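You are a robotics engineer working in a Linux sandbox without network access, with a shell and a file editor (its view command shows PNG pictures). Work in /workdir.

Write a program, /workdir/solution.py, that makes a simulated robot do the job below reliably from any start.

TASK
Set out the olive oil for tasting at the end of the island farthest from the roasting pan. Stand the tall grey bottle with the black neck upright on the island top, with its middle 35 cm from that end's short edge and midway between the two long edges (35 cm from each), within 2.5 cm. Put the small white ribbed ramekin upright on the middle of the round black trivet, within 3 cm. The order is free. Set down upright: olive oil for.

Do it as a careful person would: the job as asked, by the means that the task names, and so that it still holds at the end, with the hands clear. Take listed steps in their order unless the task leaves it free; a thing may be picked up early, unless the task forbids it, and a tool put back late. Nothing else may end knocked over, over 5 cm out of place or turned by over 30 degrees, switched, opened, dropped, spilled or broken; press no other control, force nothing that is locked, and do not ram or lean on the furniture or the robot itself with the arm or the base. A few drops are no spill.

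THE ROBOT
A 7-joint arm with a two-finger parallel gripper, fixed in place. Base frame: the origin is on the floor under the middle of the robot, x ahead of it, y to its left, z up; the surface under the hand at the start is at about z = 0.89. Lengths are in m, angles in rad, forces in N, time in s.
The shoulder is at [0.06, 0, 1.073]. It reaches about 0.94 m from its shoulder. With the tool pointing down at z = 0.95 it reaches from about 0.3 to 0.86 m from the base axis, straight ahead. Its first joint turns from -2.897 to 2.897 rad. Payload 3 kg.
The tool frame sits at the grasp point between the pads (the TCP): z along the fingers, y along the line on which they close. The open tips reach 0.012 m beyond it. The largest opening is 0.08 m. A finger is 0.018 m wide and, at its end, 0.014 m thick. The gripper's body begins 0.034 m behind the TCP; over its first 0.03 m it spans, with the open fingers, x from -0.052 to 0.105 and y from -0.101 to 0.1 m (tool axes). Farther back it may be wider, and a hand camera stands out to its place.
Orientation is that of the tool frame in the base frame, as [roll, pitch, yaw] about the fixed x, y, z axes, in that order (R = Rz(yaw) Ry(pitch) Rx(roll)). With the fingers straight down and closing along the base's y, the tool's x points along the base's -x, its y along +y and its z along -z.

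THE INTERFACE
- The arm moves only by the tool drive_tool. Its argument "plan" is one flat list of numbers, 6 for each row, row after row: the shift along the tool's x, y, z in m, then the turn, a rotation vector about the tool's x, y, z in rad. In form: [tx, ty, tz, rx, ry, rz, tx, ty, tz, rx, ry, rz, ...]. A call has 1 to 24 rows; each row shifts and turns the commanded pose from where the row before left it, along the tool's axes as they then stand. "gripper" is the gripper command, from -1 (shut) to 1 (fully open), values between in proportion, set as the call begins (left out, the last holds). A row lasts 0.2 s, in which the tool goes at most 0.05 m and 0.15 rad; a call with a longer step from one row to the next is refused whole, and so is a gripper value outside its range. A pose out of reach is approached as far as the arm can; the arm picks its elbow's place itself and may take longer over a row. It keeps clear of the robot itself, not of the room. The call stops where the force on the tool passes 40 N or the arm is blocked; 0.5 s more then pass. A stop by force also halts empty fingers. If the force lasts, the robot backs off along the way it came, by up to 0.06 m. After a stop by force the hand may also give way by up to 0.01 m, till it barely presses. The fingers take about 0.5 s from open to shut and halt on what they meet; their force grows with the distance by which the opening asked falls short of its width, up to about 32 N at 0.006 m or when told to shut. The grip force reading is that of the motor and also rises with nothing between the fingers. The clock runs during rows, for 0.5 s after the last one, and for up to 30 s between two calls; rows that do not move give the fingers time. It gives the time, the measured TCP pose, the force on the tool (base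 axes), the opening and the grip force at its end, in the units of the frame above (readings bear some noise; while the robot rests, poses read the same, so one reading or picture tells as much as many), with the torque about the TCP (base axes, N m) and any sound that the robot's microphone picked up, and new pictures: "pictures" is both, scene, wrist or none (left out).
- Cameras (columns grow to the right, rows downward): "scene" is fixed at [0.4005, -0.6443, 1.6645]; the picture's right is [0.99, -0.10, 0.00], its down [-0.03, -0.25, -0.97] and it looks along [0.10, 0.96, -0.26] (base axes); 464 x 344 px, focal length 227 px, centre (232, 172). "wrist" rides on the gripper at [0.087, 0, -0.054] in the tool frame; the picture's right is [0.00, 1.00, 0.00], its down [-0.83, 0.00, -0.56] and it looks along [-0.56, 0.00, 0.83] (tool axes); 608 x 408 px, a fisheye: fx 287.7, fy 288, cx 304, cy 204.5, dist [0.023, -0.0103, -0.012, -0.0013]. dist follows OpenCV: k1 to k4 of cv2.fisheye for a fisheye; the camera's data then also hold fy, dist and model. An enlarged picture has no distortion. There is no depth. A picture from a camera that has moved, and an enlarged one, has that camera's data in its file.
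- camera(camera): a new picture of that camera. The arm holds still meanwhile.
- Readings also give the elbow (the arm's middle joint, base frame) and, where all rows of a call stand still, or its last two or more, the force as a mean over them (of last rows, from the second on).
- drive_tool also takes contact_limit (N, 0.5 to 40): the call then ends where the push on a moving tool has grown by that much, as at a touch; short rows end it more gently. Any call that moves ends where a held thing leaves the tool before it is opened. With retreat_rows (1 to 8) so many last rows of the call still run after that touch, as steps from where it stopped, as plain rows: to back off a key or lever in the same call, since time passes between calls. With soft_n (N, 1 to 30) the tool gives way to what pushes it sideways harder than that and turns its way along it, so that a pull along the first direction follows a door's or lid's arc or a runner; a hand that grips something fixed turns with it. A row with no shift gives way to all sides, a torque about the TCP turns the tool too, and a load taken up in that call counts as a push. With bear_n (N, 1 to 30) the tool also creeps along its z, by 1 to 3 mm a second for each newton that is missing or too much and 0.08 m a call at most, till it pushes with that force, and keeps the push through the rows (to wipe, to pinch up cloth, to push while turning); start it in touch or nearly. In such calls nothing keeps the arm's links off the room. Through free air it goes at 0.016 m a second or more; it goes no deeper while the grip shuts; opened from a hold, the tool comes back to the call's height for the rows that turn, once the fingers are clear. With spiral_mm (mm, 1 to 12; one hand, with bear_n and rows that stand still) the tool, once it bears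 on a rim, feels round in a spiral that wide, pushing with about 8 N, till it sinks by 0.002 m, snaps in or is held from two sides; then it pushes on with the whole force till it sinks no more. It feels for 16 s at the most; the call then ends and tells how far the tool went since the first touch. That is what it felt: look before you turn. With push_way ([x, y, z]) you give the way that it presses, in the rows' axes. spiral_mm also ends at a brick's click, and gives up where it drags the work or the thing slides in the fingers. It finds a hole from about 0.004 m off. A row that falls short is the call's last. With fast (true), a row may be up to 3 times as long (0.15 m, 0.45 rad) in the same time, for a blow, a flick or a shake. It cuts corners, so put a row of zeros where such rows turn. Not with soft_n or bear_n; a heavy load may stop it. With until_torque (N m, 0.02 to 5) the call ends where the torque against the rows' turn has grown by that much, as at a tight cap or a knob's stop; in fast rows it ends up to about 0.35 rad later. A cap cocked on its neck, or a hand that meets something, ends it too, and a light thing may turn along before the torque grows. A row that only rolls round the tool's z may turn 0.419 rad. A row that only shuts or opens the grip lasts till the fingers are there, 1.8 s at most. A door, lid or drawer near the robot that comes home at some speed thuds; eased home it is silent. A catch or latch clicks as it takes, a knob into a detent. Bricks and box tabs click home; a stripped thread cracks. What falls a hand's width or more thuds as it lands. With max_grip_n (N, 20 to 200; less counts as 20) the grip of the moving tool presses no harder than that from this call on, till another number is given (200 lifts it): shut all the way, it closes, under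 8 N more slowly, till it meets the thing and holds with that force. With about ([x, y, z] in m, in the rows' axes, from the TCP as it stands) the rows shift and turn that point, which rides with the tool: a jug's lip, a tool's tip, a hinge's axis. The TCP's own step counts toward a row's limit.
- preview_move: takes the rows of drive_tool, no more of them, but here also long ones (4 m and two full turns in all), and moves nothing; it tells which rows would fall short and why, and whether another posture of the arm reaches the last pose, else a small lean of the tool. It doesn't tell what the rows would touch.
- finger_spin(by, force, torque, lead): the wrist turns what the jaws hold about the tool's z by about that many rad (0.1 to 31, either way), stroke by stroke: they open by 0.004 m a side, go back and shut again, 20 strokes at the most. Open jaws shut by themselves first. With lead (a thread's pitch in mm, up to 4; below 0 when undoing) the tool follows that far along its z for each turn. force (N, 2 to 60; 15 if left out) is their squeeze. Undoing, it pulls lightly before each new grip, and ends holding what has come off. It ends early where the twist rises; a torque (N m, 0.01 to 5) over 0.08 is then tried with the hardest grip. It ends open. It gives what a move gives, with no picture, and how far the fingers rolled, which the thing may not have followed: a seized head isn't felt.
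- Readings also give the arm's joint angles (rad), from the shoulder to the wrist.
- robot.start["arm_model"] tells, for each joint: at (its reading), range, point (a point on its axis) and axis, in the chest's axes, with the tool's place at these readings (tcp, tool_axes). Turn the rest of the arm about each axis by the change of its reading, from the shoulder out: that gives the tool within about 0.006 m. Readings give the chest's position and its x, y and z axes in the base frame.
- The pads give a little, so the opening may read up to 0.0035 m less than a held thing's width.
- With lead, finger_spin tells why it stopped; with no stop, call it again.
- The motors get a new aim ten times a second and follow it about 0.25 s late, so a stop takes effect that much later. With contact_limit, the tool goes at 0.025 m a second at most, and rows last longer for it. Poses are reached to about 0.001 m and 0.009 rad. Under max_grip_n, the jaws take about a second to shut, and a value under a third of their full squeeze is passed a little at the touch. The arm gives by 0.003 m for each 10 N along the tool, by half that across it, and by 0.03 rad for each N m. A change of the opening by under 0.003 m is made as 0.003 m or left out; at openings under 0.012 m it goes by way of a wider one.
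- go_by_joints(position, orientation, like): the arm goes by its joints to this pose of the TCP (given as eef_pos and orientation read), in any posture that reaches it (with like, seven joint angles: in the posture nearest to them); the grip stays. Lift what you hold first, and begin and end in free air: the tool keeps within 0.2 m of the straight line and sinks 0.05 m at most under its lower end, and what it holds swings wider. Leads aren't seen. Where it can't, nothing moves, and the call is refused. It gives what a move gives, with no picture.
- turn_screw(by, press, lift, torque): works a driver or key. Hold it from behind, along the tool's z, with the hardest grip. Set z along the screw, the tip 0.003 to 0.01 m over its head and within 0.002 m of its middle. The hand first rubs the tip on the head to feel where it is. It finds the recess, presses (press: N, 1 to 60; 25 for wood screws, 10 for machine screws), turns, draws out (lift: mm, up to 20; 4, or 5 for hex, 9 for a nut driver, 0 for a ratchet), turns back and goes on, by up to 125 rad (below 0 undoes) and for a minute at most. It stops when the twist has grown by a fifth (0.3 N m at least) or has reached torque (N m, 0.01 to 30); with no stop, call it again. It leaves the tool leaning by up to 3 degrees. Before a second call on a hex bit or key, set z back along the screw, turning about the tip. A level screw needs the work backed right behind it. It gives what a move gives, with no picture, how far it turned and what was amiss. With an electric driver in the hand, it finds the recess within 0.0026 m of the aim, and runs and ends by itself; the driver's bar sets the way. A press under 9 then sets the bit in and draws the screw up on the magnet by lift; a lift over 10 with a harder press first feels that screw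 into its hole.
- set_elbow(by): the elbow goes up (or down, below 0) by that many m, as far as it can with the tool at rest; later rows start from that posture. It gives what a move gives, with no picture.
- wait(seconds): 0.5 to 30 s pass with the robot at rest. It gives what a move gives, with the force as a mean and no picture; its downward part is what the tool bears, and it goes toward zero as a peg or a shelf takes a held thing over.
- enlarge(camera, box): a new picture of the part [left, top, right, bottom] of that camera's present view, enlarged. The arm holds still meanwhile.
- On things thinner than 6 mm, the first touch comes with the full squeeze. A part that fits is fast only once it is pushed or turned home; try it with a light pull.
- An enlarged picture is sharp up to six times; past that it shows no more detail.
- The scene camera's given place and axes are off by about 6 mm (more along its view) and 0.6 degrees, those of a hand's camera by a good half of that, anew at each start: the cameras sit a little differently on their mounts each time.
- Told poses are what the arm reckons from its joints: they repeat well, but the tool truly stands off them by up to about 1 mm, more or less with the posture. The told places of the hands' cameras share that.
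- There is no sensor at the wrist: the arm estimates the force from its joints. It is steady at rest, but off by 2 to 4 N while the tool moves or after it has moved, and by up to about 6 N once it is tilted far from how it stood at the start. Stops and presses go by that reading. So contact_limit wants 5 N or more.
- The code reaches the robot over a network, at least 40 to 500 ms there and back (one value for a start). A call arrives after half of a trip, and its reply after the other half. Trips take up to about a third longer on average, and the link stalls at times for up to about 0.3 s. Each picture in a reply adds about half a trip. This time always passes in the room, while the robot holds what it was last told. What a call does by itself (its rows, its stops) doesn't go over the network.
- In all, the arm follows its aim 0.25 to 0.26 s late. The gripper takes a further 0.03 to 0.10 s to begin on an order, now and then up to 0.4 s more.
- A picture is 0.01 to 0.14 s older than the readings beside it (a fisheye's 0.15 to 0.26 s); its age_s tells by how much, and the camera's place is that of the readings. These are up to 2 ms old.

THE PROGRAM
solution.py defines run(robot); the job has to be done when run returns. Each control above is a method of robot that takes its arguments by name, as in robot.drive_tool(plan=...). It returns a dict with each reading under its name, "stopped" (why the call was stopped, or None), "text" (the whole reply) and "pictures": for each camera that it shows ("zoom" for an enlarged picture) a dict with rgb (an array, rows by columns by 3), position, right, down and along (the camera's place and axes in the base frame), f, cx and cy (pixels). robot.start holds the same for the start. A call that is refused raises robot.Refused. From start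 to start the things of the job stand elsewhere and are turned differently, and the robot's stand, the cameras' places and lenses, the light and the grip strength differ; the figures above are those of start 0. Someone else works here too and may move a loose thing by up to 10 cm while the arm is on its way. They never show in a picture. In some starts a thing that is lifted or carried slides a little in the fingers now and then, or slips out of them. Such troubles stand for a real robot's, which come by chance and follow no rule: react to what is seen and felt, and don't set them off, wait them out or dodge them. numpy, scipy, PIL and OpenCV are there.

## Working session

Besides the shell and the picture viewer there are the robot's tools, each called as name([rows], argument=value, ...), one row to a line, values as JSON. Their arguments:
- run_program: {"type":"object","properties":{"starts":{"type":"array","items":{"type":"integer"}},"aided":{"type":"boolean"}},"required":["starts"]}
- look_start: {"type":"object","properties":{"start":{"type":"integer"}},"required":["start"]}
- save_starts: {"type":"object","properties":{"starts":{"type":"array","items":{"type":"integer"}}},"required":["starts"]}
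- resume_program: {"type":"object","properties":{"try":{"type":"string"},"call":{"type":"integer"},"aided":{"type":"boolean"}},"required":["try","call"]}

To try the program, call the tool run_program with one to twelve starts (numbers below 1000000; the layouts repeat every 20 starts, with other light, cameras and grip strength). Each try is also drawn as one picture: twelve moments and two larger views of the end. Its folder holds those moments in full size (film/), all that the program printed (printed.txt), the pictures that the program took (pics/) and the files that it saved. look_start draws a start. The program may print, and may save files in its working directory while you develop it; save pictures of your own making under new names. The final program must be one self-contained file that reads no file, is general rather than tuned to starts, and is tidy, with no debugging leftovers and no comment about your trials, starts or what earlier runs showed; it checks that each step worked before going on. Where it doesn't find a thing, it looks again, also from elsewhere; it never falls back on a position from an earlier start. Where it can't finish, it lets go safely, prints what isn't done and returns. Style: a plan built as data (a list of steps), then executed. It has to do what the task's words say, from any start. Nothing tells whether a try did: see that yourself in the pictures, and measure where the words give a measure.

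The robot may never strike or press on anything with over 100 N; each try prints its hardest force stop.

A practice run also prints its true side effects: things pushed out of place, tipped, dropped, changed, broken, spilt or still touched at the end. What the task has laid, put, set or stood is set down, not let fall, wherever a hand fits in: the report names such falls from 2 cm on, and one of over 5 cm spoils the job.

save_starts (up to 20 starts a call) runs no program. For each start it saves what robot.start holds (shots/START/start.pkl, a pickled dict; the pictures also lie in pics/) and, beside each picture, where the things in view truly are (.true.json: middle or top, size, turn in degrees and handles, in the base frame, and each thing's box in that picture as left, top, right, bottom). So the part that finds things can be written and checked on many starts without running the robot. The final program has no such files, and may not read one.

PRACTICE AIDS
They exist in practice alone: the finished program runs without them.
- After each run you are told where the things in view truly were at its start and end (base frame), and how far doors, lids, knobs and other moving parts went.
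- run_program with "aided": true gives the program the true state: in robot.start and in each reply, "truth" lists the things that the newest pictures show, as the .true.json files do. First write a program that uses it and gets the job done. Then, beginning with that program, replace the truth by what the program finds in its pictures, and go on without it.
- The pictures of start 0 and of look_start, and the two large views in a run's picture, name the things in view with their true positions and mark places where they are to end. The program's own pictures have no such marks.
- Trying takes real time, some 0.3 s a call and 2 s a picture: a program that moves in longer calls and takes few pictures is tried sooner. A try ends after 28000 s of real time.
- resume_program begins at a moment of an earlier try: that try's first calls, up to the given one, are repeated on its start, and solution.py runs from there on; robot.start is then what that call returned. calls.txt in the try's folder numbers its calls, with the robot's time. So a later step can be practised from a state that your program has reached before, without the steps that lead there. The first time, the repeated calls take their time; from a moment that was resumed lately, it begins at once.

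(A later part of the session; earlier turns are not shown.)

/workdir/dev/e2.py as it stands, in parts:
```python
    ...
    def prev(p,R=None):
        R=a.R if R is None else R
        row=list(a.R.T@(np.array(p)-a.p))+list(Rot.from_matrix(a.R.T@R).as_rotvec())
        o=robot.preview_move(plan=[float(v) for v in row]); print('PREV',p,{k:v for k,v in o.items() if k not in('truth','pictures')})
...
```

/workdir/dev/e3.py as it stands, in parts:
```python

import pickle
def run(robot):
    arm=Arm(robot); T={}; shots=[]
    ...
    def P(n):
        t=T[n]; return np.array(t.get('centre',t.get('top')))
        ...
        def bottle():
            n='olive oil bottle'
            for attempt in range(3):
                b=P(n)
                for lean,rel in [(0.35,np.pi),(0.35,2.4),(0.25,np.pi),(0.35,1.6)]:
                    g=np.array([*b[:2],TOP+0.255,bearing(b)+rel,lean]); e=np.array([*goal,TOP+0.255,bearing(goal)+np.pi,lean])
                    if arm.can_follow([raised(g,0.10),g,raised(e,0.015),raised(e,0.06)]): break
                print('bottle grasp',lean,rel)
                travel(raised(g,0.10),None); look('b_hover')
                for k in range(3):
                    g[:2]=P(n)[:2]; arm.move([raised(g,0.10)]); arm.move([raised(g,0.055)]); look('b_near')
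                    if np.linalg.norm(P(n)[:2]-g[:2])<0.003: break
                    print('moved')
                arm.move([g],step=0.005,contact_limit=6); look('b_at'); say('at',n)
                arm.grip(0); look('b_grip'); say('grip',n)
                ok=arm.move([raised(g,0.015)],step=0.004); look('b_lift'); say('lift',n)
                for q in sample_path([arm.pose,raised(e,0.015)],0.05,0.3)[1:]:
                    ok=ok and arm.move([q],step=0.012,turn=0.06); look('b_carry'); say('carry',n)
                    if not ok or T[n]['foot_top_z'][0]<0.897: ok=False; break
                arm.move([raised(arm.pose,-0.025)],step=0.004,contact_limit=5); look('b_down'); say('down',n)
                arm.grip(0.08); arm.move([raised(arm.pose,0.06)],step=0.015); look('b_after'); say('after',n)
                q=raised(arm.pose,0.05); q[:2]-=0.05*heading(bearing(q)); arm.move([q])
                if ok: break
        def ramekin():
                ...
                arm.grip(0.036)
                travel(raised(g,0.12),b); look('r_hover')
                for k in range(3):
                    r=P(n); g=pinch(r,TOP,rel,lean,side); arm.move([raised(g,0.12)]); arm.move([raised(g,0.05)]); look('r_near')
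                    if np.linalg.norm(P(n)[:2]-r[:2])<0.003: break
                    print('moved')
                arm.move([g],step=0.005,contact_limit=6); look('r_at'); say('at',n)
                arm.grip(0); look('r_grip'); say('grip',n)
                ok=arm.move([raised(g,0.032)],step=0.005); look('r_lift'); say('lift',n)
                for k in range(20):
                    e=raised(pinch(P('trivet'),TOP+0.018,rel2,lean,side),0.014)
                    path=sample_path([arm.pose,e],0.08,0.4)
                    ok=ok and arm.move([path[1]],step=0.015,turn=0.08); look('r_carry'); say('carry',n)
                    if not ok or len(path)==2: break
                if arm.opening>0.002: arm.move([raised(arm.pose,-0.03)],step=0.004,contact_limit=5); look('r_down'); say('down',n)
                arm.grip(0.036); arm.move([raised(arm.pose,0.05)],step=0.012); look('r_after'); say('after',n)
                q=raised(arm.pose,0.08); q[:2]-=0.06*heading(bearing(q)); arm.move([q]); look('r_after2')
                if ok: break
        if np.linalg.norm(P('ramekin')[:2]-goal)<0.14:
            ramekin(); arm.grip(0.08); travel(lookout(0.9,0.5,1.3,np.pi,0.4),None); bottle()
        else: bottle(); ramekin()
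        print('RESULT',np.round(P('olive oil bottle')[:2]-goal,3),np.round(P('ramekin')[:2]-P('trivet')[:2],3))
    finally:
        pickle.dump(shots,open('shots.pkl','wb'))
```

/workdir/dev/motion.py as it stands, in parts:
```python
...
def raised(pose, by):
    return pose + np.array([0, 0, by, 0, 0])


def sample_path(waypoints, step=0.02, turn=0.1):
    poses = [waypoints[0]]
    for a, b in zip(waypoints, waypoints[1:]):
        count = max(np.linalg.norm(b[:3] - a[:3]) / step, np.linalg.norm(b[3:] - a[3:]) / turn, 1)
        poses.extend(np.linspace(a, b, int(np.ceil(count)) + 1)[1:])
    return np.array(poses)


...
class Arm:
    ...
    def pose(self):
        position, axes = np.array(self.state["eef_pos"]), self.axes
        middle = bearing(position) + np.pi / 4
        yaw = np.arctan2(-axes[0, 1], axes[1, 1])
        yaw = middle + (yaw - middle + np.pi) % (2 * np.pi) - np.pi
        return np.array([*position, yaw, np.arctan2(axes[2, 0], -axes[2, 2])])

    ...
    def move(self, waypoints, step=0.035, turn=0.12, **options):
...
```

run_program(starts=[9,2], aided=true)

```text
start 9: the program ran to its end; ended at 153 s after 118 calls; force stops 0; side effects: none; picture: runs/004_start9/film.png
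truly, at the start (base frame, m): olive oil bottle middle [0.179, 0.489, 1.03], turned -24.0 degrees; island near end top [0.37, 0.76, 0.89], turned -90.0 degrees; ramekin middle [0.432, 0.507, 0.913], turned 145.0 degrees; trivet top [0.806, 0.474, 0.908], turned 130.0 degrees; dial middle [0.05, 0.66, 0.938], turned to 0.0 degrees (shut 0.0, open 355.0); kitchen timer middle [0.05, 0.66, 0.907], turned -10.0 degrees
truly, at the end (base frame, m): olive oil bottle middle [0.236, 0.568, 1.03], turned -31.0 degrees; island near end top [0.37, 0.76, 0.89], turned -90.0 degrees; ramekin middle [0.81, 0.472, 0.931], turned 131.0 degrees; trivet top [0.806, 0.474, 0.908], turned 130.0 degrees; trivet middle [0.806, 0.474, 0.899], turned 130.0 degrees; cutlery drawer middle [0.927, 0.526, 0.721], slid to 0.0 (shut 0.0, open 0.4); wooden spoon middle [0.59, 0.77, 0.898], turned -82.0 degrees
truly, parts that move: dial turns from 0 (shut) to 355 (open) degrees: 0 at the start, 0 to 0 on the way, 0 at the end; kitchen scale tare button slides from 0 (shut) to 2 (open) mm: -0 at the start, -0 to -0 on the way, -0 at the end; towel drawer slides from 0 (shut) to 400 (open) mm: 0 at the start, 0 to 0 on the way, 0 at the end; cutlery drawer slides from 0 (shut) to 400 (open) mm: 0 at the start, 0 to 0 on the way, 0 at the end
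0.59  1.164 4.402 0.351] w 0.0269 F [-0.7, 1.6, -3.7] | [0.243, 0.578, 1.032] 5 [0.89, 1.174]
after t 90.2 [0.25  0.589 1.223 4.401 0.345] w 0.0797 F [0.5, 0.6, 0.0] | [0.236, 0.568, 1.03] 0 [0.89, 1.17]
ramekin grasp [0.474 0.093 0.032 3.    0.6   1.    2.8  ]
at t 104.1 [0.462 0.478 0.922 3.938 0.602] w 0.0365 F [0.3, 0.8, 0.7] | [0.432, 0.507, 0.913] 0 [0.89, 0.936]
grip t 106.0 [0.462 0.478 0.923 3.936 0.604] w 0.0067 F [1.2, 1.6, 1.1] | [0.435, 0.509, 0.913] 0 [0.89, 0.937]
lift t 108.8 [0.461 0.478 0.952 3.934 0.6  ] w 0.0041 F [0.9, -0.1, -1.4] | [0.434, 0.507, 0.916] 4 [0.889, 0.943]
carry t 111.2 [0.532 0.47  0.952 3.824 0.597] w 0.0041 F [-0.2, 1.8, -0.7] | [0.507, 0.501, 0.917] 4 [0.89, 0.944]
carry t 113.8 [0.603 0.461 0.952 3.712 0.597] w 0.0041 F [-1.4, 0.4, -0.6] | [0.581, 0.498, 0.913] 0 [0.89, 0.936]
   short [0.674 0.452 0.953 3.596 0.598] [-0.067  0.008 -0.     0.108 -0.002] [-1.0, 1.2, 1.0] 0.0 ['stopped in row 1: the held thing left the tool; the commanded pose is now the measured one']
carry t 115.2 [0.607 0.46  0.952 3.704 0.596] w 0.0 F [-1.0, 1.2, 1.0] | [0.581, 0.498, 0.913] 0 [0.89, 0.936]
after t 118.9 [0.606 0.46  1.003 3.704 0.596] w 0.036 F [0.0, 0.8, -0.5] | [0.581, 0.498, 0.913] 0 [0.89, 0.936]
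ramekin grasp [0.48  0.172 0.032 2.6   0.6   1.    2.8  ]
at t 130.9 [0.591 0.458 0.92  3.362 0.599] w 0.036 F [-0.7, 0.9, 1.2] | [0.581, 0.498, 0.913] 0 [0.89, 0.936]
grip t 132.8 [0.591 0.458 0.921 3.359 0.6  ] w 0.007 F [1.1, 1.5, 3.4] | [0.585, 0.498, 0.914] 1 [0.89, 0.938]
lift t 135.6 [0.59  0.458 0.951 3.36  0.598] w 0.0065 F [0.0, -0.1, -2.6] | [0.583, 0.497, 0.941] 5 [0.913, 0.969]
carry t 138.2 [0.664 0.45  0.952 3.364 0.599] w 0.0065 F [-1.4, 0.9, -1.1] | [0.658, 0.489, 0.942] 4 [0.915, 0.97]
carry t 140.9 [0.74  0.443 0.953 3.372 0.6  ] w 0.0065 F [0.1, 0.5, -1.0] | [0.734, 0.481, 0.943] 4 [0.916, 0.97]
carry t 143.6 [0.815 0.434 0.953 3.363 0.602] w 0.0065 F [-1.2, 0.3, -1.1] | [0.809, 0.473, 0.943] 4 [0.916, 0.971]
   short [0.815 0.434 0.923 3.363 0.602] [-0.    -0.     0.02  -0.     0.002] [0.2, -0.2, 1.4] 0.0065 ["stopped in row 5: the force on the tool changed by as much as was asked; the commanded pose now lies on the row's line, as far along as the "]
down t 146.1 [0.815 0.434 0.943 3.362 0.604] w 0.0065 F [0.2, -0.2, 1.4] | [0.809, 0.473, 0.934] 4 [0.907, 0.961]
after t 149.8 [0.816 0.433 0.993 3.36  0.602] w 0.0355 F [0.4, 0.1, -0.5] | [0.81, 0.472, 0.931] 0 [0.908, 0.954]
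RESULT [-0.064 -0.092] [ 0.004 -0.002]

start 2: the program ran to its end; ended at 126 s after 105 calls; force stops 0; side effects: none; picture: runs/004_start2/film.png
truly, at the start (base frame, m): olive oil bottle middle [0.03, 0.341, 1.03], turned -94.0 degrees; island near end top [0.42, 0.76, 0.89], turned -90.0 degrees; ramekin middle [0.342, 0.549, 0.913], turned 39.0 degrees; trivet top [0.75, 0.455, 0.908], turned -128.0 degrees; dial middle [0.1, 0.66, 0.938], turned to 0.0 degrees (shut 0.0, open 355.0); kitchen timer middle [0.1, 0.66, 0.907], turned -10.0 degrees
truly, at the end (base frame, m): olive oil bottle middle [0.349, 0.659, 1.03], turned -114.0 degrees; island near end top [0.42, 0.76, 0.89], turned -90.0 degrees; ramekin middle [0.752, 0.455, 0.931], turned 42.0 degrees; trivet top [0.75, 0.455, 0.908], turned -128.0 degrees; dial middle [0.1, 0.66, 0.938], turned to 0.0 degrees (shut 0.0, open 355.0); kitchen scale tare button middle [0.225, 0.784, 0.909], slid to -0.0 (shut 0.0, open 0.002); kitchen timer middle [0.1, 0.66, 0.907], turned -10.0 degrees; tongs middle [0.544, 0.763, 0.905], turned -94.0 degrees
truly, parts that move: dial turns from 0 (shut) to 355 (open) degrees: 0 at the start, 0 to 0 on the way, 0 at the end; kitchen scale tare button slides from 0 (shut) to 2 (open) mm: -0 at the start, -0 to -0 on the way, -0 at the end
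.185]
carry t 83.2 [0.062 0.373 1.161 4.753 0.344] w 0.0274 F [-1.9, 0.3, 2.6] | [0.057, 0.363, 1.031] 3 [0.889, 1.173]
   short [0.062 0.373 1.136 4.753 0.344] [-0.001 -0.001  0.025 -0.002  0.005] [-2.9, 0.3, 1.0] 0.0272 ["stopped in row 2: the force on the tool changed by as much as was asked; the commanded pose now lies on the row's line, as far along as the "]
down t 84.8 [0.061 0.372 1.161 4.751 0.349] w 0.0272 F [-2.9, 0.3, 1.0] | [0.056, 0.363, 1.031] 3 [0.889, 1.173]
after t 88.3 [0.063 0.373 1.22  4.752 0.346] w 0.0799 F [-1.0, 2.1, -0.6] | [0.051, 0.36, 1.03] 0 [0.89, 1.17]
bottle grasp 0.35 3.141592653589793
at t 97.7 [0.051 0.36  1.144 4.744 0.349] w 0.0799 F [-1.7, 1.9, 1.1] | [0.051, 0.36, 1.03] 0 [0.89, 1.17]
grip t 99.5 [0.051 0.36  1.145 4.744 0.349] w 0.0279 F [-2.0, 1.3, 1.0] | [0.051, 0.36, 1.03] 0 [0.89, 1.17]
lift t 101.4 [0.051 0.359 1.159 4.737 0.351] w 0.0279 F [-0.9, 1.1, -6.7] | [0.051, 0.359, 1.045] 0 [0.905, 1.185]
carry t 103.3 [0.085 0.393 1.159 4.691 0.349] w 0.0279 F [-1.4, 0.2, -6.3] | [0.084, 0.392, 1.044] 1 [0.904, 1.185]
carry t 105.2 [0.118 0.426 1.159 4.637 0.351] w 0.0279 F [-1.5, 1.4, -7.7] | [0.118, 0.426, 1.045] 0 [0.904, 1.185]
carry t 107.2 [0.151 0.459 1.161 4.589 0.353] w 0.0279 F [0.3, 1.4, -7.5] | [0.15, 0.459, 1.045] 0 [0.905, 1.186]
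carry t 109.1 [0.184 0.493 1.158 4.546 0.349] w 0.0279 F [-0.7, 1.7, -6.1] | [0.183, 0.492, 1.044] 0 [0.903, 1.184]
carry t 111.0 [0.217 0.526 1.16  4.488 0.351] w 0.0279 F [-0.6, 1.6, -6.4] | [0.217, 0.526, 1.046] 0 [0.905, 1.186]
carry t 113.1 [0.251 0.56  1.16  4.447 0.349] w 0.0279 F [-0.9, 0.5, -6.0] | [0.25, 0.56, 1.045] 0 [0.905, 1.185]
carry t 115.0 [0.284 0.593 1.16  4.395 0.353] w 0.0277 F [-0.1, 1.3, -6.6] | [0.283, 0.592, 1.045] 0 [0.905, 1.185]
carry t 116.9 [0.317 0.626 1.16  4.345 0.351] w 0.0275 F [-1.3, 1.5, -6.9] | [0.317, 0.625, 1.044] 0 [0.904, 1.184]
carry t 118.8 [0.349 0.66  1.159 4.302 0.349] w 0.0275 F [-0.2, 1.3, -6.7] | [0.349, 0.659, 1.044] 0 [0.904, 1.184]
   short [0.349 0.66  1.134 4.302 0.349] [0.    0.001 0.011 0.    0.   ] [0.8, 2.6, -6.2] 0.0275 ["stopped in row 7: the force on the tool changed by as much as was asked; the commanded pose now lies on the row's line, as far along as the "]
down t 121.3 [0.35  0.66  1.146 4.302 0.349] w 0.0275 F [0.8, 2.6, -6.2] | [0.349, 0.66, 1.03] 0 [0.89, 1.17]
after t 124.5 [0.35  0.661 1.206 4.302 0.351] w 0.0799 F [-1.5, 1.6, -1.9] | [0.349, 0.659, 1.03] 0 [0.89, 1.17]
RESULT [-0.001 -0.001] [0.002 0.   ]
```

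```bash
cd /workdir; head -30 runs/004_start9/printed.txt | cut -c1-150; echo; grep -n "" runs/004_start2/printed.txt | head -22 | cut -c1-150
```

```text
bottle grasp 0.35 3.141592653589793
at t 29.5 [0.179 0.49  1.144 4.474 0.353] w 0.0799 F [-0.5, 1.8, 2.1] | [0.179, 0.489, 1.03] 0 [0.89, 1.17]
grip t 31.6 [0.179 0.49  1.145 4.474 0.354] w 0.0278 F [0.1, 1.5, 2.4] | [0.179, 0.489, 1.03] 0 [0.89, 1.17]
lift t 33.8 [0.178 0.489 1.159 4.474 0.347] w 0.0278 F [1.1, 0.7, -6.5] | [0.179, 0.488, 1.045] 0 [0.904, 1.185]
carry t 36.0 [0.203 0.523 1.162 4.45  0.349] w 0.0269 F [0.3, -0.7, 4.7] | [0.202, 0.519, 1.03] 0 [0.89, 1.17]
   short [0.203 0.523 1.137 4.45  0.349] [ 0.    -0.001  0.025  0.001 -0.006] [0.6, 0.9, -3.8] 0.0269 ["stopped in row 2: the force on the tool change
down t 37.9 [0.203 0.522 1.162 4.451 0.343] w 0.0269 F [0.6, 0.9, -3.8] | [0.202, 0.518, 1.03] 0 [0.89, 1.17]
after t 41.9 [0.203 0.523 1.222 4.451 0.347] w 0.0799 F [-0.7, 1.6, -0.4] | [0.203, 0.519, 1.03] 0 [0.89, 1.17]
bottle grasp 0.35 3.141592653589793
at t 52.9 [0.203 0.519 1.145 4.451 0.349] w 0.0799 F [-0.4, 1.7, 1.6] | [0.203, 0.519, 1.03] 0 [0.89, 1.17]
grip t 55.0 [0.203 0.519 1.145 4.451 0.349] w 0.0276 F [-0.6, 1.6, 1.8] | [0.203, 0.519, 1.03] 0 [0.89, 1.17]
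lift t 58.0 [0.203 0.519 1.16  4.444 0.356] w 0.0271 F [0.2, 1.3, -7.7] | [0.202, 0.518, 1.034] 0 [0.894, 1.174]
carry t 61.0 [0.227 0.555 1.16  4.426 0.354] w 0.0271 F [-0.8, 0.0, -5.7] | [0.227, 0.553, 1.033] 0 [0.893, 1.173]
   short [0.227 0.555 1.135 4.426 0.354] [0.001 0.    0.021 0.    0.002] [-0.2, 1.3, -4.4] 0.0271 ["stopped in row 4: the force on the tool changed by
down t 63.2 [0.228 0.555 1.157 4.426 0.356] w 0.0271 F [-0.2, 1.3, -4.4] | [0.227, 0.554, 1.03] 0 [0.89, 1.17]
after t 67.0 [0.227 0.555 1.216 4.427 0.349] w 0.0799 F [-0.3, 2.2, 0.5] | [0.227, 0.554, 1.03] 0 [0.89, 1.17]
bottle grasp 0.35 3.141592653589793
at t 77.8 [0.228 0.554 1.144 4.418 0.347] w 0.0799 F [1.1, 1.0, 3.2] | [0.227, 0.554, 1.03] 0 [0.89, 1.17]
grip t 79.8 [0.227 0.554 1.145 4.418 0.347] w 0.0276 F [0.5, 0.8, 3.2] | [0.227, 0.554, 1.03] 0 [0.89, 1.17]
lift t 82.0 [0.227 0.554 1.16  4.419 0.352] w 0.0276 F [0.8, 0.8, -6.0] | [0.227, 0.554, 1.046] 0 [0.906, 1.186]
carry t 84.3 [0.25  0.589 1.164 4.402 0.349] w 0.0271 F [-2.4, -1.1, 2.4] | [0.24, 0.579, 1.032] 6 [0.889, 1.175]
   short [0.25  0.589 1.139 4.402 0.349] [-0.     0.     0.025 -0.001  0.002] [-0.7, 1.6, -3.7] 0.0269 ["stopped in row 2: the force on the tool chang
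down t 86.2 [0.25  0.59  1.164 4.402 0.351] w 0.0269 F [-0.7, 1.6, -3.7] | [0.243, 0.578, 1.032] 5 [0.89, 1.174]
after t 90.2 [0.25  0.589 1.223 4.401 0.345] w 0.0797 F [0.5, 0.6, 0.0] | [0.236, 0.568, 1.03] 0 [0.89, 1.17]
ramekin grasp [0.474 0.093 0.032 3.    0.6   1.    2.8  ]
at t 104.1 [0.462 0.478 0.922 3.938 0.602] w 0.0365 F [0.3, 0.8, 0.7] | [0.432, 0.507, 0.913] 0 [0.89, 0.936]
grip t 106.0 [0.462 0.478 0.923 3.936 0.604] w 0.0067 F [1.2, 1.6, 1.1] | [0.435, 0.509, 0.913] 0 [0.89, 0.937]
lift t 108.8 [0.461 0.478 0.952 3.934 0.6  ] w 0.0041 F [0.9, -0.1, -1.4] | [0.434, 0.507, 0.916] 4 [0.889, 0.943]
carry t 111.2 [0.532 0.47  0.952 3.824 0.597] w 0.0041 F [-0.2, 1.8, -0.7] | [0.507, 0.501, 0.917] 4 [0.89, 0.944]
carry t 113.8 [0.603 0.461 0.952 3.712 0.597] w 0.0041 F [-1.4, 0.4, -0.6] | [0.581, 0.498, 0.913] 0 [0.89, 0.936]

1:ramekin grasp [0.509 0.087 0.045 2.    0.3   1.    2.6  ]
2:moved
3:moved
4:at t 37.2 [0.289 0.441 0.92  3.12  0.302] w 0.0364 F [-0.9, 2.9, -0.7] | [0.29, 0.481, 0.913] 0 [0.89, 0.936]
5:grip t 38.9 [0.288 0.441 0.921 3.131 0.302] w 0.0072 F [-1.2, 3.8, 0.6] | [0.291, 0.482, 0.913] 1 [0.89, 0.937]
6:lift t 41.4 [0.289 0.44  0.952 3.122 0.295] w 0.0068 F [-0.4, 1.5, -4.7] | [0.291, 0.48, 0.942] 4 [0.915, 0.969]
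7:carry t 43.8 [0.367 0.436 0.952 3.133 0.302] w 0.0068 F [-0.6, 0.7, -2.9] | [0.368, 0.476, 0.943] 3 [0.917, 0.969]
8:carry t 46.1 [0.443 0.431 0.952 3.143 0.297] w 0.0068 F [-1.0, 1.8, -2.6] | [0.445, 0.471, 0.943] 3 [0.916, 0.969]
9:carry t 48.4 [0.521 0.427 0.952 3.153 0.3  ] w 0.0068 F [-1.0, 2.0, -2.8] | [0.522, 0.467, 0.943] 3 [0.917, 0.969]
10:carry t 50.7 [0.597 0.422 0.952 3.159 0.299] w 0.0068 F [-1.1, 1.7, -1.9] | [0.598, 0.463, 0.943] 3 [0.917, 0.97]
11:carry t 53.0 [0.675 0.418 0.953 3.169 0.298] w 0.0068 F [-0.4, 1.6, -3.7] | [0.675, 0.459, 0.943] 3 [0.917, 0.97]
12:carry t 55.3 [0.752 0.415 0.953 3.187 0.297] w 0.0068 F [-0.6, 2.1, -2.6] | [0.751, 0.454, 0.943] 3 [0.916, 0.97]
13:   short [0.752 0.415 0.923 3.187 0.297] [ 0.    -0.     0.019 -0.001  0.005] [-0.2, 0.7, -1.6] 0.0068 ["stopped in row 5: the force on the tool ch
14:down t 57.4 [0.752 0.414 0.942 3.185 0.302] w 0.0068 F [-0.2, 0.7, -1.6] | [0.751, 0.455, 0.933] 3 [0.907, 0.959]
15:after t 60.7 [0.752 0.414 0.992 3.185 0.3  ] w 0.0358 F [-1.1, 1.0, -2.0] | [0.752, 0.455, 0.931] 0 [0.908, 0.954]
16:bottle grasp 0.35 3.141592653589793
17:at t 77.7 [0.03  0.341 1.144 4.799 0.354] w 0.0799 F [-0.6, 1.9, 1.1] | [0.03, 0.341, 1.03] 0 [0.89, 1.17]
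18:grip t 79.4 [0.03  0.341 1.144 4.799 0.349] w 0.0281 F [0.2, 2.2, 0.4] | [0.03, 0.341, 1.03] 0 [0.89, 1.17]
19:lift t 81.3 [0.03  0.342 1.16  4.8   0.346] w 0.0279 F [-1.2, 1.8, -6.8] | [0.031, 0.341, 1.045] 1 [0.904, 1.185]
20:carry t 83.2 [0.062 0.373 1.161 4.753 0.344] w 0.0274 F [-1.9, 0.3, 2.6] | [0.057, 0.363, 1.031] 3 [0.889, 1.173]
21:   short [0.062 0.373 1.136 4.753 0.344] [-0.001 -0.001  0.025 -0.002  0.005] [-2.9, 0.3, 1.0] 0.0272 ["stopped in row 2: the force on the tool cha
22:down t 84.8 [0.061 0.372 1.161 4.751 0.349] w 0.0272 F [-2.9, 0.3, 1.0] | [0.056, 0.363, 1.031] 3 [0.889, 1.173]
```

```bash
cd /workdir; python3 - <<'EOF'
s=open('dev/e3.py').read()
s=s.replace("import pickle\n","import pickle, builtins\nLOG=open('log.txt','w')\ndef print(*a): builtins.print(*a,file=LOG,flush=True)\n")
s=s.replace("for attempt in range(3):","for attempt in range(10):")
s=s.replace("ok=ok and arm.move([q],step=0.012,turn=0.06)","ok=ok and arm.move([q],step=0.005,turn=0.03,contact_limit=6)")
s=s.replace("0.05,0.3)[1:]","0.07,0.3)[1:]")
s=s.replace("ok=arm.move([raised(g,0.032)],step=0.005)","ok=arm.move([raised(g,0.018)],step=0.005)")
s=s.replace("""                    path=sample_path([arm.pose,e],0.08,0.4)
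""","""                    far=np.linalg.norm(P(n)[:2]-P('trivet')[:2])>0.22
                    if far: e[2]-=0.014
                    else: arm.move([raised(arm.pose,e[2]-arm.pose[2])],step=0.005)
                    path=sample_path([arm.pose,e],0.07,0.4)
""")
s=s.replace("if not ok or len(path)==2: break","ok=ok and T[n]['foot_top_z'][0]>arm.pose[2]-0.031-0.011\n                    if not ok or len(path)==2: break")
s=s.replace("print('RESULT'","builtins.print('RESULT'")
s=s.replace("        if np.linalg.norm(P('ramekin')[:2]-goal)<0.14:","        shots[0]['island']=(org,ya)\n        if np.linalg.norm(P('ramekin')[:2]-goal)<0.14:")
open('dev/e3.py','w').write(s)
EOF
cat dev/motion.py dev/e3.py > solution.py
```

```text
(no output)
```

run_program(starts=[0,1,3,5,6,7,12,15,16,19], aided=true)

```text
start 0: the program ran to its end; ended at 76 s after 69 calls; force stops 0; side effects: none; picture: runs/005_start0/film.png
truly, at the start (base frame, m): olive oil bottle middle [0.195, 0.435, 1.03], turned 151.0 degrees; island near end top [0.32, 0.76, 0.89], turned -90.0 degrees; ramekin middle [0.307, 0.383, 0.913], turned -173.0 degrees; trivet top [0.697, 0.421, 0.908], turned 123.0 degrees
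truly, at the end (base frame, m): olive oil bottle middle [0.25, 0.66, 1.03], turned 152.0 degrees; island near end top [0.32, 0.76, 0.89], turned -90.0 degrees; ramekin middle [0.696, 0.42, 0.931], turned -174.0 degrees; trivet top [0.697, 0.421, 0.908], turned 123.0 degrees; trivet middle [0.697, 0.421, 0.899], turned 123.0 degrees; wooden spoon middle [0.54, 0.77, 0.898], turned -82.0 degrees
truly, parts that move: dial turns from 0 (shut) to 355 (open) degrees: 0 at the start, 0 to 0 on the way, 0 at the end; kitchen scale tare button slides from 0 (shut) to 2 (open) mm: -0 at the start, -0 to -0 on the way, -0 at the end; towel drawer slides from 0 (shut) to 400 (open) mm: 0 at the start, 0 to 0 on the way, 0 at the end; cutlery drawer slides from 0 (shut) to 400 (open) mm: 0 at the start, 0 to 0 on the way, 0 at the end
RESULT [0. 0.] [-0.001 -0.001]

start 1: the program ran to its end; ended at 88 s after 65 calls; force stops 0; side effects: none; picture: runs/005_start1/film.png
truly, at the start (base frame, m): olive oil bottle middle [0.1, 0.599, 1.03], turned 167.0 degrees; island near end top [0.32, 0.76, 0.89], turned -90.0 degrees; ramekin middle [0.337, 0.393, 0.913], turned 55.0 degrees; trivet top [0.644, 0.464, 0.908], turned 63.0 degrees
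truly, at the end (base frame, m): olive oil bottle middle [0.25, 0.659, 1.03], turned 154.0 degrees; island near end top [0.32, 0.76, 0.89], turned -90.0 degrees; ramekin middle [0.644, 0.465, 0.931], turned 54.0 degrees; trivet top [0.644, 0.464, 0.908], turned 63.0 degrees; trivet middle [0.644, 0.464, 0.899], turned 63.0 degrees; wooden spoon middle [0.54, 0.77, 0.898], turned -82.0 degrees; tongs middle [0.444, 0.763, 0.905], turned -94.0 degrees
truly, parts that move: dial turns from 0 (shut) to 355 (open) degrees: 0 at the start, 0 to 0 on the way, 0 at the end; kitchen scale tare button slides from 0 (shut) to 2 (open) mm: -0 at the start, -0 to -0 on the way, -0 at the end; towel drawer slides from 0 (shut) to 400 (open) mm: 0 at the start, 0 to 0 on the way, 0 at the end; cutlery drawer slides from 0 (shut) to 400 (open) mm: 0 at the start, 0 to 0 on the way, 0 at the end
RESULT [ 0.    -0.001] [0.    0.001]

start 3: the program ran to its end; ended at 115 s after 109 calls; force stops 0; side effects: none; picture: runs/005_start3/film.png
truly, at the start (base frame, m): olive oil bottle middle [0.022, 0.5, 1.03], turned -86.0 degrees; island near end top [0.42, 0.76, 0.89], turned -90.0 degrees; ramekin middle [0.429, 0.428, 0.913], turned -88.0 degrees; trivet top [0.687, 0.429, 0.908], turned -51.0 degrees; dial middle [0.1, 0.66, 0.938], turned to 0.0 degrees (shut 0.0, open 355.0)
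truly, at the end (base frame, m): olive oil bottle middle [0.348, 0.657, 1.03], turned -113.0 degrees; island near end top [0.42, 0.76, 0.89], turned -90.0 degrees; ramekin middle [0.686, 0.428, 0.931], turned -92.0 degrees; trivet top [0.687, 0.429, 0.908], turned -51.0 degrees; trivet middle [0.687, 0.429, 0.899], turned -51.0 degrees; wooden spoon middle [0.64, 0.77, 0.898], turned -82.0 degrees; tongs middle [0.544, 0.763, 0.905], turned -94.0 degrees
truly, parts that move: dial turns from 0 (shut) to 355 (open) degrees: 0 at the start, 0 to 0 on the way, 0 at the end; kitchen scale tare button slides from 0 (shut) to 2 (open) mm: -0 at the start, -0 to -0 on the way, -0 at the end
RESULT [-0.002 -0.003] [-0.001 -0.001]

start 5: the program ran to its end; ended at 92 s after 89 calls; force stops 0; side effects: none; picture: runs/005_start5/film.png
truly, at the start (base frame, m): olive oil bottle middle [0.205, 0.564, 1.03], turned 78.0 degrees; island near end top [0.32, 0.76, 0.89], turned -90.0 degrees; ramekin middle [0.294, 0.371, 0.913], turned -45.0 degrees; trivet top [0.764, 0.516, 0.908], turned 116.0 degrees
truly, at the end (base frame, m): olive oil bottle middle [0.251, 0.661, 1.03], turned 76.0 degrees; ramekin middle [0.764, 0.516, 0.931], turned -53.0 degrees; trivet top [0.764, 0.516, 0.908], turned 116.0 degrees; trivet middle [0.764, 0.516, 0.899], turned 116.0 degrees; cutlery drawer middle [0.877, 0.527, 0.721], slid to 0.0 (shut 0.0, open 0.4); wooden spoon middle [0.54, 0.77, 0.898], turned -82.0 degrees; square plate middle [0.865, 0.8, 0.903], turned -78.0 degrees
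truly, parts that move: dial turns from 0 (shut) to 355 (open) degrees: 0 at the start, 0 to 0 on the way, 0 at the end; kitchen scale tare button slides from 0 (shut) to 2 (open) mm: -0 at the start, -0 to -0 on the way, -0 at the end; towel drawer slides from 0 (shut) to 400 (open) mm: 0 at the start, 0 to 0 on the way, 0 at the end; cutlery drawer slides from 0 (shut) to 400 (open) mm: 0 at the start, 0 to 0 on the way, 0 at the end
RESULT [0.001 0.001] [0. 0.]

start 6: the program ran to its end; ended at 81 s after 70 calls; force stops 0; side effects: none; picture: runs/005_start6/film.png
truly, at the start (base frame, m): olive oil bottle middle [-0.001, 0.585, 1.03], turned -71.0 degrees; island near end top [0.37, 0.81, 0.89], turned -90.0 degrees; ramekin middle [0.349, 0.515, 0.913], turned -176.0 degrees; trivet top [0.655, 0.466, 0.908], turned 146.0 degrees; dial middle [0.05, 0.71, 0.938], turned to 0.0 degrees (shut 0.0, open 355.0); kitchen timer middle [0.05, 0.71, 0.907], turned -10.0 degrees
truly, at the end (base frame, m): olive oil bottle middle [0.3, 0.711, 1.03], turned -96.0 degrees; island near end top [0.37, 0.81, 0.89], turned -90.0 degrees; ramekin middle [0.655, 0.465, 0.931], turned -176.0 degrees; trivet top [0.655, 0.466, 0.908], turned 146.0 degrees; trivet middle [0.655, 0.466, 0.899], turned 146.0 degrees; wooden spoon middle [0.59, 0.82, 0.898], turned -82.0 degrees
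truly, parts that move: dial turns from 0 (shut) to 355 (open) degrees: 0 at the start, 0 to 0 on the way, 0 at the end; kitchen scale tare button slides from 0 (shut) to 2 (open) mm: -0 at the start, -0 to -0 on the way, -0 at the end; towel drawer slides from 0 (shut) to 400 (open) mm: 0 at the start, 0 to 0 on the way, 0 at the end; cutlery drawer slides from 0 (shut) to 400 (open) mm: 0 at the start, 0 to 0 on the way, 0 at the end
RESULT [0.    0.001] [ 0.    -0.001]

start 7: the program ran to its end; ended at 92 s after 90 calls; force stops 0; side effects: none; picture: runs/005_start7/film.png
truly, at the start (base frame, m): olive oil bottle middle [0.089, 0.426, 1.03], turned 24.0 degrees; island near end top [0.37, 0.71, 0.89], turned -90.0 degrees; ramekin middle [0.181, 0.309, 0.913], turned 39.0 degrees; trivet top [0.534, 0.419, 0.908], turned -98.0 degrees; dial middle [0.05, 0.61, 0.938], turned to 0.0 degrees (shut 0.0, open 355.0); kitchen timer middle [0.05, 0.61, 0.907], turned -10.0 degrees; kitchen scale tare button middle [0.175, 0.734, 0.909], slid to -0.0 (shut 0.0, open 0.002)
truly, at the end (base frame, m): olive oil bottle middle [0.299, 0.611, 1.03], turned 17.0 degrees; island near end top [0.37, 0.71, 0.89], turned -90.0 degrees; ramekin middle [0.535, 0.418, 0.931], turned 34.0 degrees; trivet top [0.534, 0.419, 0.908], turned -98.0 degrees; trivet middle [0.534, 0.419, 0.899], turned -98.0 degrees; towel drawer middle [0.304, 0.477, 0.721], slid to 0.0 (shut 0.0, open 0.4); tongs middle [0.494, 0.713, 0.905], turned -94.0 degrees; wooden spoon middle [0.59, 0.72, 0.898], turned -82.0 degrees
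truly, parts that move: dial turns from 0 (shut) to 355 (open) degrees: 0 at the start, 0 to 0 on the way, 0 at the end; kitchen scale tare button slides from 0 (shut) to 2 (open) mm: -0 at the start, -0 to -0 on the way, -0 at the end; towel drawer slides from 0 (shut) to 400 (open) mm: 0 at the start, 0 to 0 on the way, 0 at the end
RESULT [-0.001  0.001] [ 0.001 -0.001]

start 12: the program ran to its end; ended at 90 s after 92 calls; force stops 0; side effects: none; picture: runs/005_start12/film.png
truly, at the start (base frame, m): olive oil bottle middle [0.431, 0.598, 1.03], turned 147.0 degrees; island near end top [0.587, 0.559, 0.89], turned -135.0 degrees; ramekin middle [0.334, 0.393, 0.913], turned -21.0 degrees; trivet top [0.714, 0.106, 0.908], turned 31.0 degrees; dial middle [0.29, 0.714, 0.938], turned to 0.0 degrees (shut 0.0, open 355.0); kitchen timer middle [0.29, 0.714, 0.907], turned -55.0 degrees
truly, at the end (base frame, m): olive oil bottle middle [0.469, 0.538, 1.03], turned 141.0 degrees; island near end top [0.587, 0.559, 0.89], turned -135.0 degrees; ramekin middle [0.713, 0.107, 0.931], turned -17.0 degrees; trivet top [0.714, 0.106, 0.908], turned 31.0 degrees; trivet middle [0.714, 0.106, 0.899], turned 31.0 degrees; wooden spoon middle [0.749, 0.41, 0.898], turned -127.0 degrees; cutlery drawer middle [0.816, 0.0, 0.721], slid to 0.0 (shut 0.0, open 0.4); tongs middle [0.677, 0.473, 0.905], turned -139.0 degrees; square plate middle [1.0, 0.202, 0.903], turned -123.0 degrees
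truly, parts that move: dial turns from 0 (shut) to 355 (open) degrees: 0 at the start, 0 to 0 on the way, 0 at the end; kitchen scale tare button slides from 0 (shut) to 2 (open) mm: -0 at the start, -0 to -0 on the way, -0 at the end; towel drawer slides from 0 (shut) to 400 (open) mm: 0 at the start, 0 to 0 on the way, 0 at the end; cutlery drawer slides from 0 (shut) to 400 (open) mm: 0 at the start, 0 to 0 on the way, 0 at the end
RESULT [0.002 0.   ] [-0.001  0.001]

start 15: the program ran to its end; ended at 82 s after 69 calls; force stops 0; side effects: none; picture: runs/005_start15/film.png
truly, at the start (base frame, m): olive oil bottle middle [0.258, 0.372, 1.03], turned -1.0 degrees; island near end top [0.37, 0.71, 0.89], turned -90.0 degrees; ramekin middle [0.393, 0.421, 0.913], turned 88.0 degrees; trivet top [0.714, 0.384, 0.908], turned 129.0 degrees
truly, at the end (base frame, m): olive oil bottle middle [0.3, 0.608, 1.03], turned 14.0 degrees; island near end top [0.37, 0.71, 0.89], turned -90.0 degrees; ramekin middle [0.715, 0.383, 0.931], turned 90.0 degrees; trivet top [0.714, 0.384, 0.908], turned 129.0 degrees; trivet middle [0.714, 0.384, 0.899], turned 129.0 degrees; wooden spoon middle [0.59, 0.72, 0.898], turned -82.0 degrees; tongs middle [0.494, 0.713, 0.905], turned -94.0 degrees
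truly, parts that move: dial turns from 0 (shut) to 355 (open) degrees: 0 at the start, 0 to 0 on the way, 0 at the end; kitchen scale tare button slides from 0 (shut) to 2 (open) mm: -0 at the start, -0 to -0 on the way, -0 at the end
RESULT [ 0.    -0.002] [ 0.001 -0.001]

start 16: the program ran to its end; ended at 96 s after 76 calls; force stops 0; side effects: none; picture: runs/005_start16/film.png
truly, at the start (base frame, m): olive oil bottle middle [0.004, 0.5, 1.03], turned -73.0 degrees; ramekin middle [0.259, 0.42, 0.913], turned -5.0 degrees; trivet top [0.776, 0.444, 0.908], turned -142.0 degrees
truly, at the end (base frame, m): olive oil bottle middle [0.297, 0.659, 1.03], turned -100.0 degrees; ramekin middle [0.776, 0.443, 0.931], turned -4.0 degrees; trivet top [0.776, 0.444, 0.908], turned -142.0 degrees; trivet middle [0.776, 0.444, 0.899], turned -142.0 degrees; wooden spoon middle [0.59, 0.77, 0.898], turned -82.0 degrees
truly, parts that move: dial turns from 0 (shut) to 355 (open) degrees: 0 at the start, 0 to 0 on the way, 0 at the end; kitchen scale tare button slides from 0 (shut) to 2 (open) mm: -0 at the start, -0 to -0 on the way, -0 at the end
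RESULT [-0.003 -0.001] [ 0.    -0.001]

start 19: the program ran to its end; ended at 70 s after 66 calls; force stops 0; side effects: none; picture: runs/005_start19/film.png
truly, at the start (base frame, m): olive oil bottle middle [0.353, 0.537, 1.03], turned 171.0 degrees; island near end top [0.42, 0.76, 0.89], turned -90.0 degrees; ramekin middle [0.377, 0.395, 0.913], turned -97.0 degrees; trivet top [0.762, 0.397, 0.908], turned -108.0 degrees; dial middle [0.1, 0.66, 0.938], turned to 0.0 degrees (shut 0.0, open 355.0); kitchen timer middle [0.1, 0.66, 0.907], turned -10.0 degrees
truly, at the end (base frame, m): olive oil bottle middle [0.348, 0.661, 1.03], turned 176.0 degrees; island near end top [0.42, 0.76, 0.89], turned -90.0 degrees; ramekin middle [0.762, 0.396, 0.931], turned -96.0 degrees; trivet top [0.762, 0.397, 0.908], turned -108.0 degrees; trivet middle [0.762, 0.397, 0.899], turned -108.0 degrees; wooden spoon middle [0.64, 0.77, 0.898], turned -82.0 degrees
truly, parts that move: dial turns from 0 (shut) to 355 (open) degrees: 0 at the start, 0 to 0 on the way, 0 at the end; kitchen scale tare button slides from 0 (shut) to 2 (open) mm: -0 at the start, -0 to -0 on the way, -0 at the end; towel drawer slides from 0 (shut) to 400 (open) mm: 0 at the start, 0 to 0 on the way, 0 at the end; cutlery drawer slides from 0 (shut) to 400 (open) mm: 0 at the start, 0 to 0 on the way, 0 at the end
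RESULT [-0.002  0.001] [ 0.    -0.001]
```

```bash
cd /workdir; for s in 0 1 3 5 6 7 12 15 16 19; do echo "== $s: $(grep -c 'bottle grasp' runs/005_start$s/log.txt) $(grep -c 'ramekin grasp' runs/005_start$s/log.txt) moved $(grep -c moved runs/005_start$s/log.txt)"; grep -E "preview|out of reach" runs/005_start$s/log.txt | cut -c1-260; done; sed -n 2,16p runs/005_start3/log.txt | cut -c1-135; python3 - <<'EOF'
import pickle,glob,numpy as np
for f in sorted(glob.glob('runs/00[45]_start*/shots.pkl')):
    S=pickle.load(open(f,'rb')); prev={}
    for s in S:
        for n in('olive oil bottle','ramekin','trivet','kitchen timer','tongs'):
            if n in s['truth']:
                t=s['truth'][n]; p=np.array(t.get('centre',t.get('top')))[:2]
                if n in prev and np.linalg.norm(p-prev[n])>0.01 and not (s['tag'] in(n[0].replace('o','b')+x for x in('_carry','_after','_down'))): print(f[5:16],n,s['tag'],prev[n],p)
                prev[n]=p
EOF
```

```text
== 0: 1 1 moved 0
== 1: 1 1 moved 0
== 3: 3 1 moved 0
== 5: 1 2 moved 0
== 6: 1 1 moved 0
== 7: 2 1 moved 0
== 12: 1 2 moved 2
== 15: 1 1 moved 0
== 16: 1 1 moved 0
== 19: 1 1 moved 0
at t 22.4 [0.022 0.5   1.145 4.788 0.346] w 0.0799 F [0.4, 2.3, -1.9] | [0.022, 0.5, 1.03] 0 [0.89, 1.17]
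grip t 24.0 [0.022 0.5   1.145 4.789 0.353] w 0.0277 F [0.1, 1.3, -2.4] | [0.022, 0.5, 1.03] 0 [0.89, 1.17]
lift t 25.6 [0.022 0.501 1.161 4.79  0.349] w 0.027 F [0.2, 1.3, -0.1] | [0.022, 0.5, 1.03] 0 [0.89, 1.17]
   short [0.076 0.527 1.161 4.708 0.349] [-0.025 -0.014  0.001  0.033  0.002] [-0.9, 0.9, -4.1] 0.027 ["stopped in row 9: the force on 
carry t 28.1 [0.051 0.514 1.162 4.741 0.351] w 0.027 F [-0.9, 0.9, -4.1] | [0.049, 0.512, 1.03] 1 [0.89, 1.171]
   short [0.051 0.514 1.137 4.741 0.351] [-0.001  0.     0.025  0.001 -0.002] [-0.2, 2.2, -7.8] 0.027 ["stopped in row 2: the force on 
down t 29.3 [0.05  0.514 1.162 4.742 0.349] w 0.027 F [-0.2, 2.2, -7.8] | [0.049, 0.512, 1.03] 1 [0.89, 1.171]
after t 32.2 [0.05  0.514 1.222 4.742 0.351] w 0.0799 F [-1.2, 1.5, -3.5] | [0.047, 0.511, 1.03] 0 [0.89, 1.17]
bottle grasp 0.35 3.141592653589793
at t 39.9 [0.047 0.511 1.144 4.742 0.353] w 0.0799 F [0.1, 1.1, -2.2] | [0.047, 0.511, 1.03] 0 [0.89, 1.17]
grip t 41.2 [0.047 0.511 1.144 4.736 0.353] w 0.0277 F [-0.5, 1.3, -1.6] | [0.048, 0.511, 1.03] 0 [0.89, 1.17]
lift t 42.7 [0.047 0.511 1.16  4.737 0.349] w 0.027 F [0.1, 1.4, -2.6] | [0.048, 0.511, 1.03] 0 [0.89, 1.17]
carry t 46.3 [0.107 0.541 1.16  4.652 0.348] w 0.0284 F [-2.5, 1.9, -3.4] | [0.095, 0.531, 1.032] 7 [0.888, 1.176]
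   short [0.107 0.541 1.136 4.652 0.348] [-0.001  0.     0.025  0.002  0.   ] [-3.5, 2.9, -2.8] 0.0284 ["stopped in row 2: the force on
down t 47.5 [0.106 0.541 1.161 4.654 0.348] w 0.0284 F [-3.5, 2.9, -2.8] | [0.094, 0.531, 1.032] 7 [0.888, 1.176]
004_start2/ ramekin r_near [0.342 0.549] [0.305 0.502]
004_start2/ ramekin r_near [0.305 0.502] [0.29  0.481]
005_start12 ramekin r_near [0.387 0.352] [0.459 0.331]
```

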